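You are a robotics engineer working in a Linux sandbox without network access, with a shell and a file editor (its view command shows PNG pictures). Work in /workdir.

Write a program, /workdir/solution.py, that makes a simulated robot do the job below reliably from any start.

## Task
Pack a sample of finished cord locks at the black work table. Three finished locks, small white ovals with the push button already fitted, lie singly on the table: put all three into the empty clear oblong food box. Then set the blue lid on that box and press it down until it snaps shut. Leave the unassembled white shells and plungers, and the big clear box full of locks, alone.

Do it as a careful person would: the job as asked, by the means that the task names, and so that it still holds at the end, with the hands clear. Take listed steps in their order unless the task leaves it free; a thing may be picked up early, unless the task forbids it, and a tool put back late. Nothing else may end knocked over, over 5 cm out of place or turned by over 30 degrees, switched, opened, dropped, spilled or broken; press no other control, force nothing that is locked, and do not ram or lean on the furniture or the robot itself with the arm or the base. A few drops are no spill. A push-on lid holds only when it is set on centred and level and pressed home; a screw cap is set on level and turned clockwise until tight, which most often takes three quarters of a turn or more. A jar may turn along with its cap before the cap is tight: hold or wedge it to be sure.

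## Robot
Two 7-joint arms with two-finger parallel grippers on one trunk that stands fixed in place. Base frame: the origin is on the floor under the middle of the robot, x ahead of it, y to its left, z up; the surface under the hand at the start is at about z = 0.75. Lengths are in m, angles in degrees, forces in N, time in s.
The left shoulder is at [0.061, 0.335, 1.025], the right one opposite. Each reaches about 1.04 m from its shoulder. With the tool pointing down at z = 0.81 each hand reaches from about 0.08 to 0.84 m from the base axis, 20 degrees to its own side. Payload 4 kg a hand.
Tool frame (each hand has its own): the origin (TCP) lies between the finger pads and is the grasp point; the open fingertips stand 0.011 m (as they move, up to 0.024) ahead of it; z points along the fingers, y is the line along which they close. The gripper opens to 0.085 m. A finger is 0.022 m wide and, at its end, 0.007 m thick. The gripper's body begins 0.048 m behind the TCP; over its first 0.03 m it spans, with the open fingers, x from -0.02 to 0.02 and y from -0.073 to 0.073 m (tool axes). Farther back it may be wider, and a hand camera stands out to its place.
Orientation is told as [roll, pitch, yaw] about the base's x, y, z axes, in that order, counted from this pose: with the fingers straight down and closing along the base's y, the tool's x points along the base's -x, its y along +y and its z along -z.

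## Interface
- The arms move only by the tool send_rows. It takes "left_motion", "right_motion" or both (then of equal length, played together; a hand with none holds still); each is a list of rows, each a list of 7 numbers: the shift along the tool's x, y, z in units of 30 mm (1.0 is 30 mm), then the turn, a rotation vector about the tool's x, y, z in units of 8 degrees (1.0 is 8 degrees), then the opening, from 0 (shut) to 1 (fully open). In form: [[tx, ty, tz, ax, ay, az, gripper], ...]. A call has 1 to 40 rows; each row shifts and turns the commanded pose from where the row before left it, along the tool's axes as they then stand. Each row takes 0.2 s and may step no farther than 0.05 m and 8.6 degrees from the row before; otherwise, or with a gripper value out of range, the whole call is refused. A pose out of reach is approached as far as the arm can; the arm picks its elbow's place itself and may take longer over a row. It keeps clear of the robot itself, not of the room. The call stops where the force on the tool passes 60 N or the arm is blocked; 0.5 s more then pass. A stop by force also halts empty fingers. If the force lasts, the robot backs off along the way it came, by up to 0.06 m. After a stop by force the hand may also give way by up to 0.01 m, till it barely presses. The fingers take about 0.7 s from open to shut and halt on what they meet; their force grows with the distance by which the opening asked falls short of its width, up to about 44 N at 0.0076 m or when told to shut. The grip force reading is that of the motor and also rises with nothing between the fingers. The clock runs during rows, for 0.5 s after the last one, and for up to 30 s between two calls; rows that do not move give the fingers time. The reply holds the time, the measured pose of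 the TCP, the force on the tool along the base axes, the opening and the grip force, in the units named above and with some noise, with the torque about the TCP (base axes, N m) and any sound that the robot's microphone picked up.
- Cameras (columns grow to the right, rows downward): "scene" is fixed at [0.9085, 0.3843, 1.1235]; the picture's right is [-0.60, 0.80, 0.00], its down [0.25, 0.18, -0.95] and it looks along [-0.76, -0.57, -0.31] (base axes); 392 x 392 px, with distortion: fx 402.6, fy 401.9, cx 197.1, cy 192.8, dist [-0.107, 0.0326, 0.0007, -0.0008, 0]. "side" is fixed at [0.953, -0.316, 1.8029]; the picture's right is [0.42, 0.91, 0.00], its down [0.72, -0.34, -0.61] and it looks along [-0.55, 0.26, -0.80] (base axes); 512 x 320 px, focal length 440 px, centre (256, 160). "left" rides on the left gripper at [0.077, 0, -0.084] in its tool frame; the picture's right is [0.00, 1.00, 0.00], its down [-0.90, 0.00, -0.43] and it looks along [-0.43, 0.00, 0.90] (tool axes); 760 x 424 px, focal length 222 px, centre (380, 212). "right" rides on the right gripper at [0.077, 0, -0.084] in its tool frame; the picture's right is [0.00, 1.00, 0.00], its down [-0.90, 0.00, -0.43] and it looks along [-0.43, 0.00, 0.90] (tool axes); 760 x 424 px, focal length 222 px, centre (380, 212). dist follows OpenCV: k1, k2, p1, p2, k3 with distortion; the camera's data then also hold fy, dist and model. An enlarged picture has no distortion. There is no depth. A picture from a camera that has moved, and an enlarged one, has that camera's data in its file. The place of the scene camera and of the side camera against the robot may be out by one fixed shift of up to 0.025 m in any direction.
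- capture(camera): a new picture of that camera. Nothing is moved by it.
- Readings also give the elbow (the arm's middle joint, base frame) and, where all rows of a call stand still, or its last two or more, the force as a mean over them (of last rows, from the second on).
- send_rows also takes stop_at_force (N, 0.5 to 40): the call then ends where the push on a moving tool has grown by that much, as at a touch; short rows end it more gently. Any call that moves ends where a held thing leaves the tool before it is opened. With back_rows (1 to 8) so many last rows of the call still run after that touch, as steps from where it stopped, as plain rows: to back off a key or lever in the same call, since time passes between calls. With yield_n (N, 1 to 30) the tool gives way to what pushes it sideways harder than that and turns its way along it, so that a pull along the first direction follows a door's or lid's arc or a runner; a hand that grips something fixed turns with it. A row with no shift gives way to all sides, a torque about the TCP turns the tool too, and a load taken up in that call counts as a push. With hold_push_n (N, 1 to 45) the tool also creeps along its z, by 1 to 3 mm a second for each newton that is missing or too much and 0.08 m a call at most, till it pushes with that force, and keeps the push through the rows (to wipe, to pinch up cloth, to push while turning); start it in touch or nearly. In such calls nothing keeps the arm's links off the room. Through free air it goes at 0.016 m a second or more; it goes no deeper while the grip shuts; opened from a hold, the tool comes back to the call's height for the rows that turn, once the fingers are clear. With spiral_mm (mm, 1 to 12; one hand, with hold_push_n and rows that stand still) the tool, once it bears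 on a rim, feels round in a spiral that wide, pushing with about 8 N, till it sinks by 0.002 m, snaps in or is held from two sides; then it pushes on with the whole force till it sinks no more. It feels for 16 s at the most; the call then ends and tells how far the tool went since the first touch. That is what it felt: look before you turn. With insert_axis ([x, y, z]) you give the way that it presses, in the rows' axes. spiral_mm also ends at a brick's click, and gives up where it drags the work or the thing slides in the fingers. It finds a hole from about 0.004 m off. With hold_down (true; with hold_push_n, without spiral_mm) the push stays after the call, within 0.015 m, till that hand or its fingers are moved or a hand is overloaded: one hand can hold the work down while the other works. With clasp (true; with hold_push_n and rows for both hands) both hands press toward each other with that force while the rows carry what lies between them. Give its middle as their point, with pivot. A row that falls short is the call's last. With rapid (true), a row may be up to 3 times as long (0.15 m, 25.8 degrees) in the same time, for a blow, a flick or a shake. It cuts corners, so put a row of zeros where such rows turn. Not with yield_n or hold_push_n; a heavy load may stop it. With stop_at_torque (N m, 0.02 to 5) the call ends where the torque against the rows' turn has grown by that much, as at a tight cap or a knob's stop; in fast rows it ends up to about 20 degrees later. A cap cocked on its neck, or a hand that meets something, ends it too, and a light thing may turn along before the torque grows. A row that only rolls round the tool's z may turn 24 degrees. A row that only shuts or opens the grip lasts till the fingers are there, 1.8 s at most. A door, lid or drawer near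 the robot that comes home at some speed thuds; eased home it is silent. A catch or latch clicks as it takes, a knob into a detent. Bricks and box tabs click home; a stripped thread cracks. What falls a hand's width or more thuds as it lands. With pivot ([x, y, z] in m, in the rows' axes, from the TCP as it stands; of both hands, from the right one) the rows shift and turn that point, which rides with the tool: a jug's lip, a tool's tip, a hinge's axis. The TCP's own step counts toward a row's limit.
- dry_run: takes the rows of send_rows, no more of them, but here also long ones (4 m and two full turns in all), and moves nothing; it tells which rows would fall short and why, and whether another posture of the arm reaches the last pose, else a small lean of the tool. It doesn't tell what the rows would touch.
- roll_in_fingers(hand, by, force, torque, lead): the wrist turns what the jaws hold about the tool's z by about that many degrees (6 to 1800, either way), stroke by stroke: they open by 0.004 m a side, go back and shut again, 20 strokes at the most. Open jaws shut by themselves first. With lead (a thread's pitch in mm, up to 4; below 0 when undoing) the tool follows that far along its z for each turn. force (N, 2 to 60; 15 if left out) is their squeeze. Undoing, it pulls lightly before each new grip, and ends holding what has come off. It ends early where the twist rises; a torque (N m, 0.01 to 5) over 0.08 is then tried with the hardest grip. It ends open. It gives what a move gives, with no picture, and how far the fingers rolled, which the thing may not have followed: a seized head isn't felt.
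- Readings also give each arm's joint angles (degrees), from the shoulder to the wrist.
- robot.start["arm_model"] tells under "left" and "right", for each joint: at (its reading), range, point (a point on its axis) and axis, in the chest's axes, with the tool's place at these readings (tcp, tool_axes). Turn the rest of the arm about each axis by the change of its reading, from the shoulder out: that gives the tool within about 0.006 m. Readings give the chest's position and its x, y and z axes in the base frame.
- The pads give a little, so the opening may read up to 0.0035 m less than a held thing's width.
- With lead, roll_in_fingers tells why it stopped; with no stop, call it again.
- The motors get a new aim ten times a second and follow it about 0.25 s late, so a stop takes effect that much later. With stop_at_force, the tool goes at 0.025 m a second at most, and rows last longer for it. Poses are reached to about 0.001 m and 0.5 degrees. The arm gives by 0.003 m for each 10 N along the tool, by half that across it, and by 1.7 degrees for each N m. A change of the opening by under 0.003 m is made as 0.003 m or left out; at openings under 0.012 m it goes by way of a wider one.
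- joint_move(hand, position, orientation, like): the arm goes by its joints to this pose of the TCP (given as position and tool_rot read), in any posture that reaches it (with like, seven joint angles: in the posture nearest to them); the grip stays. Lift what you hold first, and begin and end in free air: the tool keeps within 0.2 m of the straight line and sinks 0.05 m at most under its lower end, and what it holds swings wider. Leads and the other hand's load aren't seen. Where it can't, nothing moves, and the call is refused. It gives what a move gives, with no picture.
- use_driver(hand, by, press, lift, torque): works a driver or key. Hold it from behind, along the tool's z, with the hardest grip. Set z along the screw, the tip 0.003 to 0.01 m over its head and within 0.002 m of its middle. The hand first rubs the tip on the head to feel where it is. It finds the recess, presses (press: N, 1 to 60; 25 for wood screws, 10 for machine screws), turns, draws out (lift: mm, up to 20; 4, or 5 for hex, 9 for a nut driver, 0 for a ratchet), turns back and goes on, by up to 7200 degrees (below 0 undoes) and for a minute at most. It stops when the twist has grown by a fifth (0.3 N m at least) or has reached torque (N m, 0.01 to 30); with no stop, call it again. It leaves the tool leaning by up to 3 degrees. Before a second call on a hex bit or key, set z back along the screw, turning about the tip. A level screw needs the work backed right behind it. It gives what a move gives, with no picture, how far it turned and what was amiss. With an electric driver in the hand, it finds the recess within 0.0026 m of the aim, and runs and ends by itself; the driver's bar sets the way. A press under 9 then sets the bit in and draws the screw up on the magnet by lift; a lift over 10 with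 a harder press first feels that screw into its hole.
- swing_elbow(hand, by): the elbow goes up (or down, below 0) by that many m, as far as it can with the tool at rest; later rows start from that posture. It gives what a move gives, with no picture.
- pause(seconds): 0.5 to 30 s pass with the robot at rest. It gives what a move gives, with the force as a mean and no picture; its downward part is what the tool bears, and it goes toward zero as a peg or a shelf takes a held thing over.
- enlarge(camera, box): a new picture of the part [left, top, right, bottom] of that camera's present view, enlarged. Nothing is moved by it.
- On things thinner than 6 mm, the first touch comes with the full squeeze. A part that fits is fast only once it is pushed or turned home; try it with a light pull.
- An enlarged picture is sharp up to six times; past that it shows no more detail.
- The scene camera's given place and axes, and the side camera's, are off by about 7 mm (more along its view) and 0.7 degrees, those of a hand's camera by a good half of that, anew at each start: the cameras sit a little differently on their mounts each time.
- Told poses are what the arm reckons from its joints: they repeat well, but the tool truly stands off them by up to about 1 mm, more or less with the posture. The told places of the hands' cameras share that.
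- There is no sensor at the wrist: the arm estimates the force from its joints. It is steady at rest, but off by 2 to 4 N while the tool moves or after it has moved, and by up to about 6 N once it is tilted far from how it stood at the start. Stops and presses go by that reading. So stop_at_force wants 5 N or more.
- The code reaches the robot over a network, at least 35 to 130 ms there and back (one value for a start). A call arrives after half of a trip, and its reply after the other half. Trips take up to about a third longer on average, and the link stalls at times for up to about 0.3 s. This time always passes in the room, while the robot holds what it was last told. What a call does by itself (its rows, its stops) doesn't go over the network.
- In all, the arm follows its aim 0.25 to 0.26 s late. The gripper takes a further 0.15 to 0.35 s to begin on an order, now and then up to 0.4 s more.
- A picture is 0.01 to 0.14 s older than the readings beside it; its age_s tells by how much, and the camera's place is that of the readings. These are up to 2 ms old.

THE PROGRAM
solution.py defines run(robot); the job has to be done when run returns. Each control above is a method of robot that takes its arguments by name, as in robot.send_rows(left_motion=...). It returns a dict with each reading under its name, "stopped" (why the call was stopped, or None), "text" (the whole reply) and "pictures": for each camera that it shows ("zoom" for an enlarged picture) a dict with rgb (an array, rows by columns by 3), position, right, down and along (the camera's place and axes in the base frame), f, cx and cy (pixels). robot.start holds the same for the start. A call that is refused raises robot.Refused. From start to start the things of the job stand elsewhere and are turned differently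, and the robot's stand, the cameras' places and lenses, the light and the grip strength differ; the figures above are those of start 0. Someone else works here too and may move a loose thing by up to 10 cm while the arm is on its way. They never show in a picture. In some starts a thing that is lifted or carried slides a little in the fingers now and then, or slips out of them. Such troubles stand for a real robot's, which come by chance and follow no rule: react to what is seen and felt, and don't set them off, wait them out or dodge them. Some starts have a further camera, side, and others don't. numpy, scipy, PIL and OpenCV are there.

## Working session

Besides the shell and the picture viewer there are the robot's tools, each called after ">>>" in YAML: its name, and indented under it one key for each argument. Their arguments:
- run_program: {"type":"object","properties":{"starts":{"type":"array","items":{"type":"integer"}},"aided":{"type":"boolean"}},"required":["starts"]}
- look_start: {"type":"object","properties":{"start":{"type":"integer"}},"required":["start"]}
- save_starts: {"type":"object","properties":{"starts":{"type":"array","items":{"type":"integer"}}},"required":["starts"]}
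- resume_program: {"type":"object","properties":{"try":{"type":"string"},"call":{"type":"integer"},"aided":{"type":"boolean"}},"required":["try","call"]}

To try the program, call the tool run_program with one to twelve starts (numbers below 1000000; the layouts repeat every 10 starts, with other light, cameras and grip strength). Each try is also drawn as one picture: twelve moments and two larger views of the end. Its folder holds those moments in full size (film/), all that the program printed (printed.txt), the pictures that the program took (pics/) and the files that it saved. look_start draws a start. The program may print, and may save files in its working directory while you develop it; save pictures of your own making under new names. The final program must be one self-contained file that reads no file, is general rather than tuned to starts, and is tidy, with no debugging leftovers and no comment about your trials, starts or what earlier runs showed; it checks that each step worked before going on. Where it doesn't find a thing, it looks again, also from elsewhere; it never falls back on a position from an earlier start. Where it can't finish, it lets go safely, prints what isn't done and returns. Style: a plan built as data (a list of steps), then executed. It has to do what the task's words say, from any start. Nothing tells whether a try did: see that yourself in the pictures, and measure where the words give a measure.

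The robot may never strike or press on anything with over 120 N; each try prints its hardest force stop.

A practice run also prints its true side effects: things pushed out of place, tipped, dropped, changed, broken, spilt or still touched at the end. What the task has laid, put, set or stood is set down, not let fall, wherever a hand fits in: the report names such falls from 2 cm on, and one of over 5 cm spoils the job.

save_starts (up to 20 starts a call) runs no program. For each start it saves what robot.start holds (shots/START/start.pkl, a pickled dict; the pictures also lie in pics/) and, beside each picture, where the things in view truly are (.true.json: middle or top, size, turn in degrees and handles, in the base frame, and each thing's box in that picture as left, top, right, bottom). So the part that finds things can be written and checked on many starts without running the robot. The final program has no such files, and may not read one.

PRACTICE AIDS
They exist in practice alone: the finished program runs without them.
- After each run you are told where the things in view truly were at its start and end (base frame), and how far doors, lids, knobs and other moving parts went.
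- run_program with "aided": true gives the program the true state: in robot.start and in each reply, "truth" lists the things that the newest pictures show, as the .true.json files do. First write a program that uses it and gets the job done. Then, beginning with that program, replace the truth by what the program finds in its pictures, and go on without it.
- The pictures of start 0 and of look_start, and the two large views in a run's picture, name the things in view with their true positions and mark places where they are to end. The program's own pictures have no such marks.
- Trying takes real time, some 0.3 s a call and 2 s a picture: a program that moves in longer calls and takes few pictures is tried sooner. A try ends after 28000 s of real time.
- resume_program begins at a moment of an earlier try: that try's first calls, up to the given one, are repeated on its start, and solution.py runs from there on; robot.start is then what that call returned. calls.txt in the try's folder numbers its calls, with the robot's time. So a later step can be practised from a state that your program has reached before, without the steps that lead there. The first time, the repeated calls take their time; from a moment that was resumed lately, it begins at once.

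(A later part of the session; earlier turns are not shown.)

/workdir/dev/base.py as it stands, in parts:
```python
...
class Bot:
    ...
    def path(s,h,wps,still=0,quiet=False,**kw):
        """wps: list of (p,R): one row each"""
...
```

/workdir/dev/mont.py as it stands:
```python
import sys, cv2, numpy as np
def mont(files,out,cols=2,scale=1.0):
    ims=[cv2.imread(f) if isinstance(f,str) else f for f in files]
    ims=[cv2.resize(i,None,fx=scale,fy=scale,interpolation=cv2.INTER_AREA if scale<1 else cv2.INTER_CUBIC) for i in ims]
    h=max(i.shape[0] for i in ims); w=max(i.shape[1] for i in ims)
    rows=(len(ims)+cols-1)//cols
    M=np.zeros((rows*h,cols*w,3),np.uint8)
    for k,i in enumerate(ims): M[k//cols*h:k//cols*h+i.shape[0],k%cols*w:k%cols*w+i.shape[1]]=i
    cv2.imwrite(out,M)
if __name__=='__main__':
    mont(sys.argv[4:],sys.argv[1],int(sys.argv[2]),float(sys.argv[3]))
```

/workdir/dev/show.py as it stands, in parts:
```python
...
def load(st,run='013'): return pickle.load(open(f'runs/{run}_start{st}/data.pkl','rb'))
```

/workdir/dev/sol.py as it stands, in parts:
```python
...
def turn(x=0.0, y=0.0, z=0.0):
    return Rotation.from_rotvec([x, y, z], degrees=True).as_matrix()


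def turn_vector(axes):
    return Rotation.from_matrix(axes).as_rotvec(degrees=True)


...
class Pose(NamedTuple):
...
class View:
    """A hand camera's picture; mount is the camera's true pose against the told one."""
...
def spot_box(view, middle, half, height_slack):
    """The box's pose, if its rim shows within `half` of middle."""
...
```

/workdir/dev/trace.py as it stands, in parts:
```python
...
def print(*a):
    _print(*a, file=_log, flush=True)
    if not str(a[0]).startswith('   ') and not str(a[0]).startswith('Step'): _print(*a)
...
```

```bash
cd /workdir && head -14 runs/022_start8/printed.txt | cut -c1-220; head -12 runs/022_start8/trace.txt | cut -c1-200;  python3 - <<'E'
import pickle,cv2,numpy as np,sys
sys.path.insert(0,'dev')
from mont import mont
ims=[]
for f in ('022_start8',):
    V=pickle.load(open(f'runs/{f}/views.pkl','rb'))
    for v in V[:12]:
        im=v['rgb'][...,::-1]
        sc=min(520/im.shape[1],420/im.shape[0]); ims.append(cv2.resize(im,None,fx=sc,fy=sc,interpolation=cv2.INTER_AREA))
mont(ims,'dbg/a.png',3)
E
```

```text
lid [ 0.5168 -0.0413  0.8079] yaw -17.5 roll -13.2 pitch 1.8 side 1 delta 4
   above [ 0.5175 -0.0411  0.8081] yaw -17.1 roll -12.8 pitch 2.3 ag 0.98 tool off grasp [-0.816  -0.3238 -7.2939] [-0.4  0.4  0.4] F [0.3, 1.6, 0.3] w 0.0265 [0.519, -0.039, 0.816] 13
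   down  [ 0.5177 -0.039   0.8134] yaw -17.3 roll -5.3 pitch 1.2 ag 0.90 tool off grasp [ 0.3241 -2.66    4.0353] [-7.5 -0.9 -0.3] F [0.4, 0.3, 2.2] w 0.0265 [0.519, -0.038, 0.819] 1
   shut  [ 0.5149 -0.0412  0.8143] yaw -14.5 roll -5.4 pitch 0.7 ag 0.83 tool off grasp [ 0.9934 -5.5604  4.515 ] [-7.3 -1.8  2.3] F [0.6, 1.1, 1.8] w 0.0 [0.516, -0.041, 0.819] 0
lid [ 0.5163 -0.0046  0.7861] yaw -11.2 roll -46.7 pitch 0.1 side -1 delta 0
   above [ 0.5172 -0.0032  0.7864] yaw -11.0 roll -46.9 pitch 0.3 ag 0.95 tool off grasp [-0.0596  1.5369 -5.7487] [-0.2  0.1  0.4] F [0.3, 1.5, -0.9] w 0.0259 [0.519, 0.002, 0.791] 47
   down  [ 0.5173 -0.0036  0.7868] yaw -11.1 roll -46.8 pitch 0.3 ag 0.92 tool off grasp [-0.6096 -0.868  -0.1758] [-0.   0.   0.1] F [-0.8, 2.3, -0.8] w 0.0259 [0.519, 0.002, 0.791] 47
   shut  [ 0.517  -0.0045  0.7874] yaw -11.5 roll -47.0 pitch 0.3 ag 0.92 tool off grasp [-0.9731 -1.9322 -0.6001] [ 0.2  0.4 -0.2] F [1.2, 1.9, -0.2] w 0.0 [0.519, 0.001, 0.792] 48
lid [ 0.5159 -0.0064  0.7864] yaw -11.7 roll -47.7 pitch 0.1 side -1 delta 1
   above [ 0.517  -0.0053  0.7874] yaw -11.6 roll -48.0 pitch 0.3 ag 0.93 tool off grasp [-1.1616  0.482  -5.5185] [ 0.3 -0.   0.2] F [1.0, 2.3, -2.5] w 0.0259 [0.519, 0.0, 0.792] 48
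   down  [ 0.5169 -0.0051  0.7869] yaw -11.5 roll -47.9 pitch 0.3 ag 0.92 tool off grasp [0.4678 0.3409 0.2525] [-0.2  0.1 -0.1] F [-0.3, 2.6, -1.5] w 0.0259 [0.519, 0.0, 0.792] 48
   shut  [ 0.5169 -0.0054  0.7871] yaw -11.5 roll -47.9 pitch 0.3 ag 0.88 tool off grasp [0.3588 0.0251 0.2034] [-0.2  0.1 -0. ] F [-0.5, 2.7, -1.6] w 0.0121 [0.519, 0.0, 0.792] 48
lid [ 0.5159 -0.0068  0.7864] yaw -11.8 roll -47.8 pitch 0.1 side -1 delta -1
   above [ 0.517  -0.0055  0.7871] yaw -11.6 roll -48.2 pitch 0.3 ag 0.95 tool off grasp [-0.8015  0.9357 -5.2154] [0.3 0.2 0.4] F [-0.8, 2.3, -1.6] w 0.0259 [0.519, 0.0, 0.792] 48
    t164.8 l n5 [0.4502, -0.0835, 0.9528] [0.3, 0.0, 162.3] F [0.1, 1.9, 1.6] w 0.0851   
    t166.7 l n6 [0.4856, 0.0322, 0.9539] [-0.2, -0.2, 162.4] F [-0.5, 1.0, 1.3] w 0.0851   
   lid [ 0.5168 -0.0413  0.8079] yaw -17.5 roll -13.2 pitch 1.8 [('lidded b', [0.508, -0.061, 0.78], 166.0, 0), ('lid', [0.519, -0.039, 0.816], 162.0, 13)]
    t168.4 l n5 [0.5129, -0.065, 0.8934] [13.2, -1.8, 162.3] F [-0.1, 1.8, 1.3] w 0.0265   
    t170.4 l n7 [0.5093, -0.0715, 0.8617] [13.2, -1.8, 162.3] F [0.3, 1.6, 0.3] w 0.0265   
    t172.9 l n9 [0.5078, -0.0745, 0.8509] [12.8, -2.1, 162.8] F [0.4, 0.3, 2.2] w 0.0265 {'stop_at_force': 6.0}  
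   felt 1.1 mm short t 172.9 [ 0.5078 -0.0745  0.8509] [0.4, 0.3, 2.2]
    t174.8 l n3 [0.5078, -0.0744, 0.8511] [12.8, -2.1, 162.9] F [0.6, 1.1, 1.8] w 0.0   
   grip 0.000 -> 0.0 16.2 [0.6, 1.1, 1.8]
    t176.7 l n3 [0.5078, -0.0744, 0.8502] [12.8, -2.1, 162.9] F [1.0, 1.0, 0.4] w 0.0259   
   grip 0.026 -> 0.0259 0.0 [1.0, 1.0, 0.4]
    t177.9 l n3 [0.5121, -0.0662, 0.8899] [12.8, -2.0, 162.9] F [0.0, 0.7, 1.1] w 0.0259   
```

View /workdir/dbg/a.png

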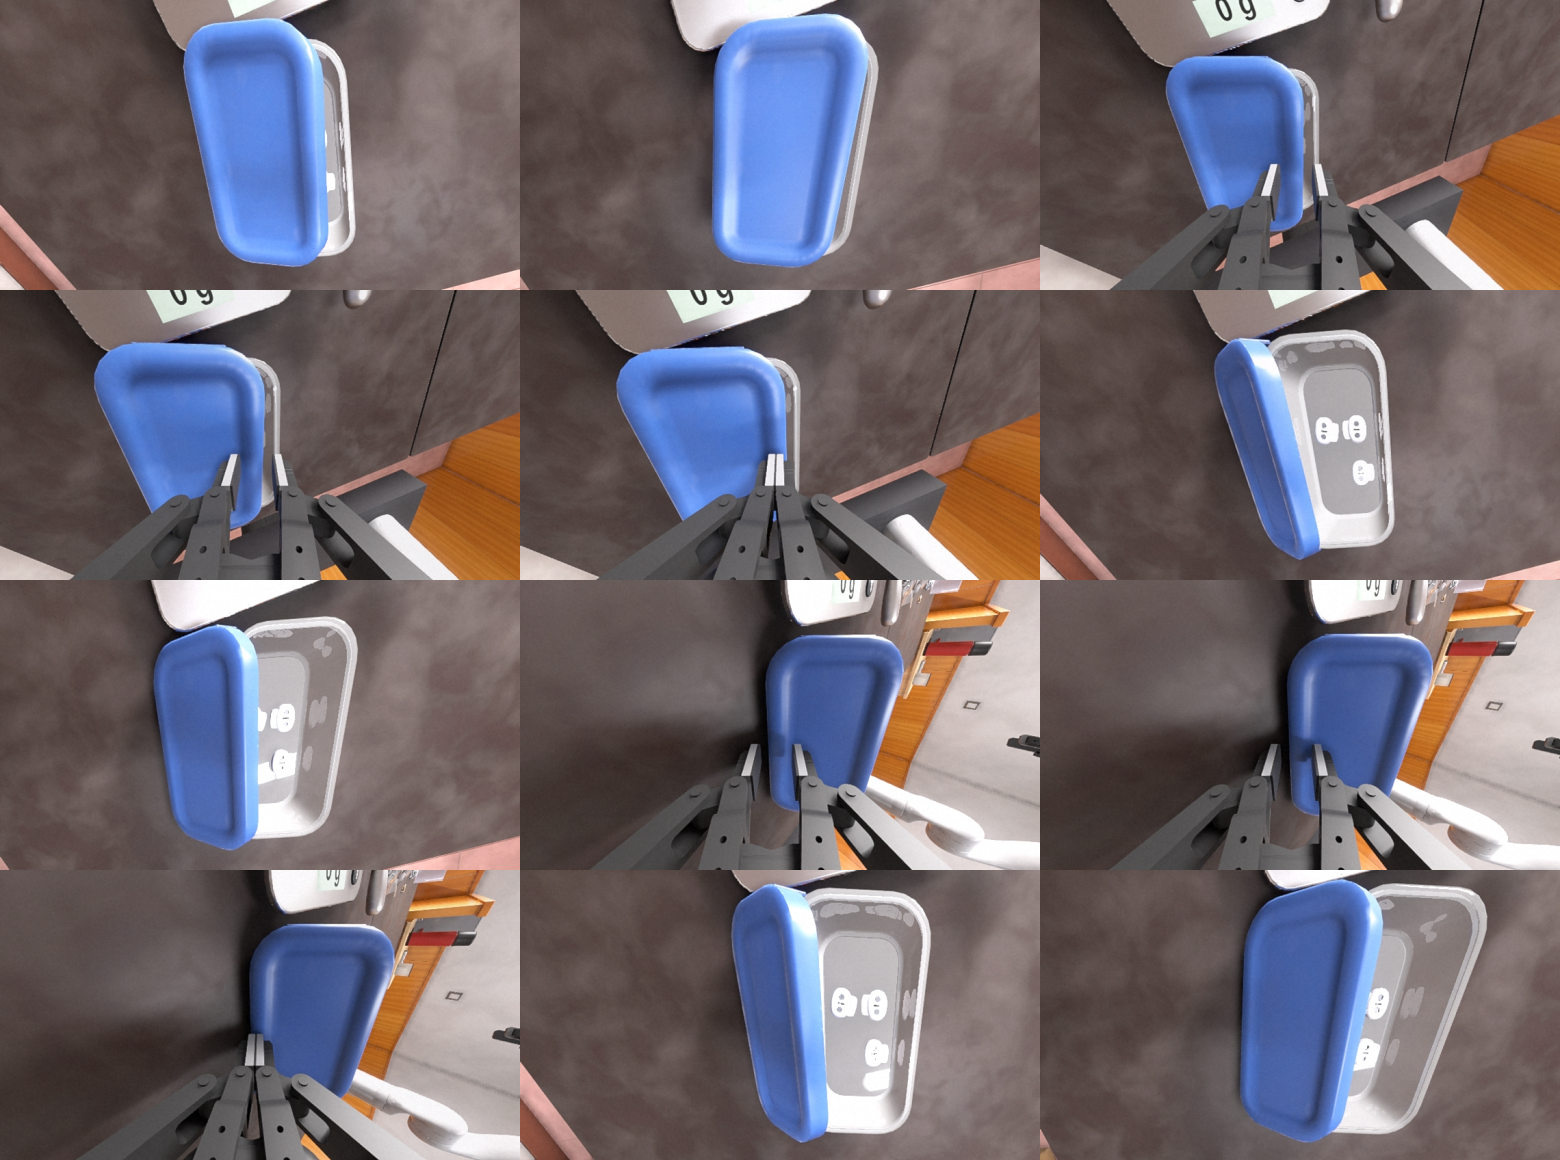

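```bash
cd /workdir && awk '/lock 3 of 3/ {f=1} f' runs/015_start5/trace.txt | cut -c1-220 | head -24; grep -E "calib|   box" runs/015_start5/trace.txt | cut -c1-200 | head -12; python3 - <<'E'
import pickle,cv2,numpy as np,sys
sys.path.insert(0,'dev')
from mont import mont
V=pickle.load(open(f'runs/015_start5/views.pkl','rb'))
L=[v for v in V if v['hand']=='left'][:6]
ims=[]
for v in L:
    im=v['rgb'][...,::-1]; print(v['t'],[ (o['centre'],o['yaw']) for o in v['truth'] if o['name']=='lidded box'])
    ims.append(im)
mont(ims,'dbg/a.png',2)
E
```

```text
Step: put lock 3 of 3 into the box.
    t88.3 r n12 [0.3301, -0.4193, 1.0498] [-0.2, 0.1, -44.9] F [0.5, -0.2, -0.6] w 0.0317   
    t93.4 l n22 [0.4339, -0.0358, 0.9834] [0.0, 0.0, -170.1] F [-1.6, 0.5, 1.2] w 0.0851   
    t97.4 l n15 [0.5017, 0.0237, 0.941] [-22.0, 0.0, 100.2] F [0.1, 1.3, 0.4] w 0.0851   
    t99.9 l n8 [0.4465, 0.0138, 0.9401] [22.2, 0.0, 100.2] F [-1.6, 1.9, 1.3] w 0.0851   
  Setback: the box is not where it was.
    t101.5 l n3 [0.4465, 0.0139, 0.9402] [22.1, 0.0, 100.2] F [-1.6, 1.8, 1.3] w 0.0851   
   grip 0.085 -> 0.0851 0.0 [-1.6, 1.8, 1.3]
    t105.1 l n15 [0.4335, -0.0361, 0.9846] [0.1, 0.0, -170.1] F [-0.6, 1.3, 0.3] w 0.0851   
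    t109.1 l n15 [0.5013, 0.0233, 0.9404] [-22.2, -0.1, 99.7] F [-0.7, 0.2, -0.4] w 0.0851   
    t111.6 l n8 [0.4463, 0.0138, 0.9405] [22.2, 0.0, 100.3] F [-2.3, 1.9, 0.6] w 0.0851   
    t115.0 l n12 [0.5232, -0.0057, 1.0139] [-0.2, -0.1, 29.8] F [-3.1, 2.2, 0.8] w 0.0851   
    t121.4 l n24 [0.4415, -0.0327, 0.9849] [0.0, -0.2, -170.0] F [-0.8, 1.3, -0.7] w 0.0851   
    t125.4 l n15 [0.5097, 0.0275, 0.9414] [-22.0, -0.2, 100.3] F [-0.7, 0.9, -0.6] w 0.0851   
    t128.0 l n8 [0.4536, 0.0168, 0.9401] [21.9, 0.2, 99.6] F [-1.9, 1.5, 1.7] w 0.0851   
  Setback: the box is not where it was.
    t129.5 l n3 [0.4536, 0.0169, 0.94] [21.9, 0.2, 99.6] F [-1.9, 1.5, 1.8] w 0.0851   
   grip 0.085 -> 0.0851 0.0 [-1.9, 1.5, 1.8]
    t132.9 l n14 [0.3948, 0.1346, 1.0131] [0.1, -0.1, 20.2] F [-0.2, 0.6, 2.4] w 0.0851   
    t136.6 l n14 [0.5045, 0.1464, 1.0136] [0.2, -0.1, 109.8] F [-1.3, 2.9, 0.1] w 0.0851   
    t140.2 l n13 [0.442, -0.0335, 0.985] [0.0, 0.2, -170.0] F [-3.3, 1.0, 0.2] w 0.0851   
    t144.2 l n15 [0.5094, 0.0276, 0.9411] [-22.0, 0.0, 100.2] F [-0.5, 1.3, 1.5] w 0.0851   
    t146.8 l n8 [0.4538, 0.017, 0.9398] [22.0, -0.1, 99.9] F [-1.4, 2.7, 3.5] w 0.0851   
  Setback: the box is not where it was.
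   calib right [4.6061 0.9909 7.8611] [ 0.1352  0.2747 -0.3234] box [ 0.4849 -0.029   0.8107] yaw 169.4 roll -0.0 pitch 0.0 [('lidded b', [0.485, -0.029, 0.78], 170.0, 0)]
   box [ 0.4851 -0.0287  0.8106] yaw 169.4 roll -0.0 pitch 0.0 [('lidded b', [0.485, -0.029, 0.78], 170.0, 0)]
   box [ 0.485  -0.0283  0.8105] yaw 169.5 roll -0.0 pitch 0.0 [('lidded b', [0.485, -0.029, 0.78], 170.0, 0)]
   box [ 0.4812 -0.0284  0.8105] yaw 169.5 roll -0.0 pitch 0.0 [('lidded b', [0.481, -0.028, 0.78], 170.0, 0)]
   box [ 0.4815 -0.0282  0.8106] yaw 169.6 roll 0.0 pitch 0.0 [('lidded b', [0.481, -0.028, 0.78], 170.0, 0)]
   box [ 0.4814 -0.0286  0.8108] yaw 169.5 roll 0.0 pitch 0.0 [('lidded b', [0.481, -0.028, 0.78], 170.0, 0)]
93.4 [([0.481, -0.028, 0.78], 170.0)]
97.4 [([0.481, -0.028, 0.78], 170.0)]
99.9 [([0.481, -0.028, 0.78], 170.0)]
105.1 [([0.481, -0.028, 0.78], 170.0)]
109.1 [([0.481, -0.028, 0.78], 170.0)]
111.6 [([0.481, -0.028, 0.78], 170.0)]
```

View /workdir/dbg/a.png

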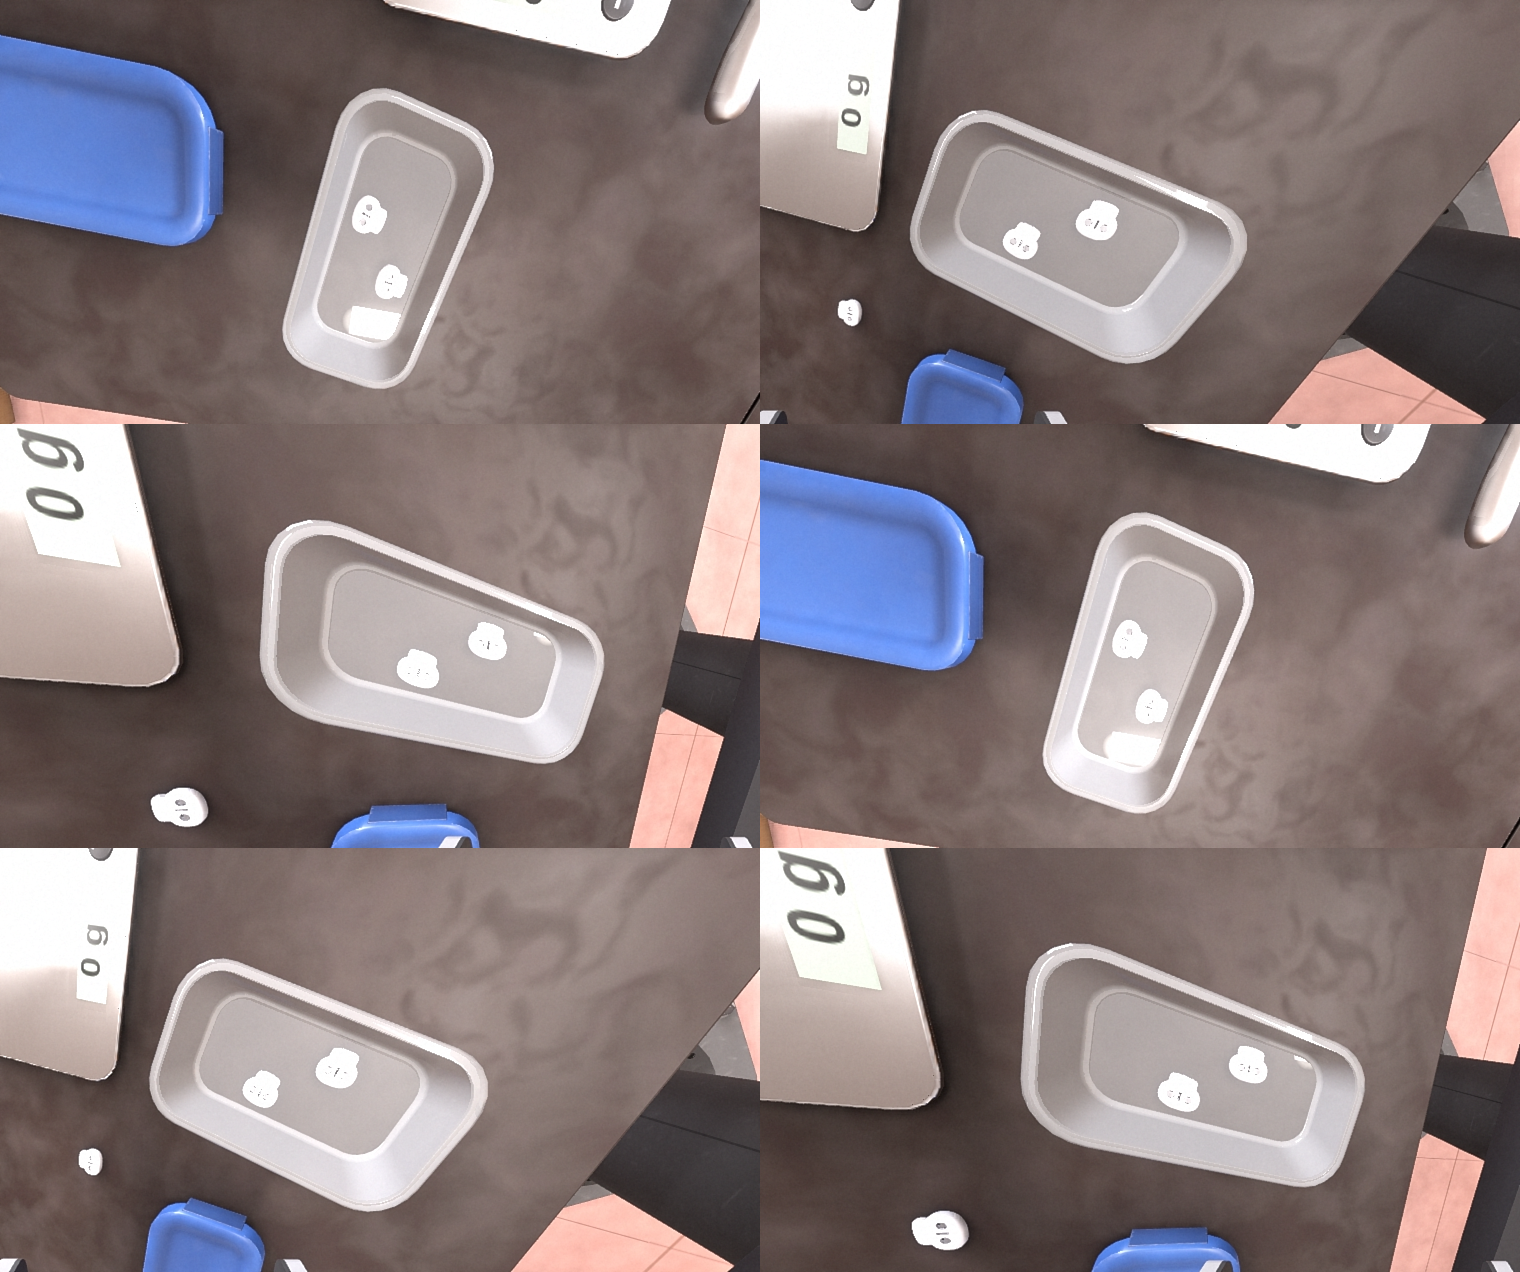

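```bash
cd /workdir && cat > dev/off.py <<'E'
import pickle,sys,numpy as np,cv2,importlib.util
spec=importlib.util.spec_from_file_location('sol','/workdir/dev/sol.py'); sol=importlib.util.module_from_spec(spec); spec.loader.exec_module(sol)
globals().update({k:v for k,v in vars(sol).items() if not k.startswith('__')})
np.set_printoptions(precision=4,suppress=True,linewidth=200)
def mk(v,told=False):
    w=View.__new__(View); w.rgb=v['rgb'].astype(np.float32); w.told=Pose(*v['told']); w.camera=Pose(*v['told' if told else 'camera'])
    w.f=v['f']; w.centre=v['centre']; w.size=np.array(w.rgb.shape[1::-1]); w.finger_gap=v['gap']; return w
def load(run): return pickle.load(open(f'/workdir/runs/{run}/views.pkl','rb'))
def tr(v,name):
    return next((o for o in (v['truth'] or []) if o['name']==name),None)
def fmt(p):
    if p is None: return 'None'
    v = turn_vector(turn(z=-p.yaw) @ p.axes)
    return '%s yaw %.1f roll %.1f pitch %.1f' % (p.place, p.yaw, v[0], v[1])
E
cat > dev/t5.py <<'E'
import sys; sys.path.insert(0,'/workdir/dev')
from off import *
import off
V=[v for v in load('015_start5') if v['hand']=='left'][:3]
_f=sol.fit_box
def fb(view,guess,h):
    r=_f(view,guess,h); print('   guess',fmt(guess),'->',fmt(r[0]),r[1]); return r
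sol.fit_box=fb
_p=sol.peaks
def pk(*a):
    r=_p(*a); print('   peaks',r, a[0].max()); return r
sol.peaks=pk
for v in V:
    print(fmt(sol.spot_box(mk(v),np.array([0.4814,-0.0286,0.8108]),0.03,12)))
E
python3 dev/t5.py
```

```text
   peaks [(0.6427188515663147, 66, 65), (0.3534145951271057, 50, 44), (0.3369365334510803, 26, 57)] 0.64271885
   guess [ 0.4814 -0.0266  0.8108] yaw 171.0 roll 0.0 pitch 0.0 -> [ 0.474  -0.0265  0.794 ] yaw 169.5 roll -0.0 pitch 0.0 1.0
   guess [ 0.4394 -0.0586  0.8108] yaw 78.0 roll 0.0 pitch 0.0 -> [ 0.439  -0.059   0.8117] yaw 79.7 roll 0.0 pitch -0.0 0.30952380952380953
   guess [ 0.4654 -0.1066  0.8108] yaw 168.0 roll 0.0 pitch 0.0 -> [ 0.4643 -0.1074  0.8182] yaw 169.4 roll 0.0 pitch -0.0 0.336283185840708
[ 0.474  -0.0265  0.794 ] yaw 169.5 roll -0.0 pitch 0.0
   peaks [(0.6098839044570923, 69, 71), (0.35593003034591675, 53, 49), (0.28945058584213257, 47, 83)] 0.6098839
   guess [ 0.4934 -0.0206  0.8108] yaw 168.0 roll 0.0 pitch 0.0 -> [ 0.4887 -0.0179  0.7962] yaw 169.4 roll -0.0 pitch 0.0 1.0
   guess [ 0.4494 -0.0526  0.8108] yaw 75.0 roll 0.0 pitch 0.0 -> [ 0.4535 -0.0558  0.8173] yaw 79.5 roll 0.0 pitch -0.0 0.37755102040816324
   guess [ 0.5174 -0.0646  0.8108] yaw 87.0 roll 0.0 pitch 0.0 -> [ 0.5115 -0.0641  0.8109] yaw 79.6 roll -0.0 pitch -0.0 0.43478260869565216
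[ 0.4887 -0.0179  0.7962] yaw 169.4 roll -0.0 pitch 0.0
   peaks [(0.587368369102478, 68, 66), (0.373302698135376, 52, 44), (0.28377270698547363, 44, 74)] 0.58736837
   guess [ 0.4834 -0.0226  0.8108] yaw 171.0 roll 0.0 pitch 0.0 -> [ 0.4852 -0.0208  0.8146] yaw 169.7 roll 0.0 pitch 0.0 0.4318181818181818
   guess [ 0.4394 -0.0546  0.8108] yaw 75.0 roll 0.0 pitch 0.0 -> [ 0.4417 -0.0577  0.8138] yaw 79.9 roll 0.0 pitch -0.0 0.3394495412844037
   guess [ 0.4994 -0.0706  0.8108] yaw 81.0 roll 0.0 pitch 0.0 -> [ 0.4968 -0.069   0.8181] yaw 79.7 roll -0.0 pitch -0.0 0.4111111111111111
None
```

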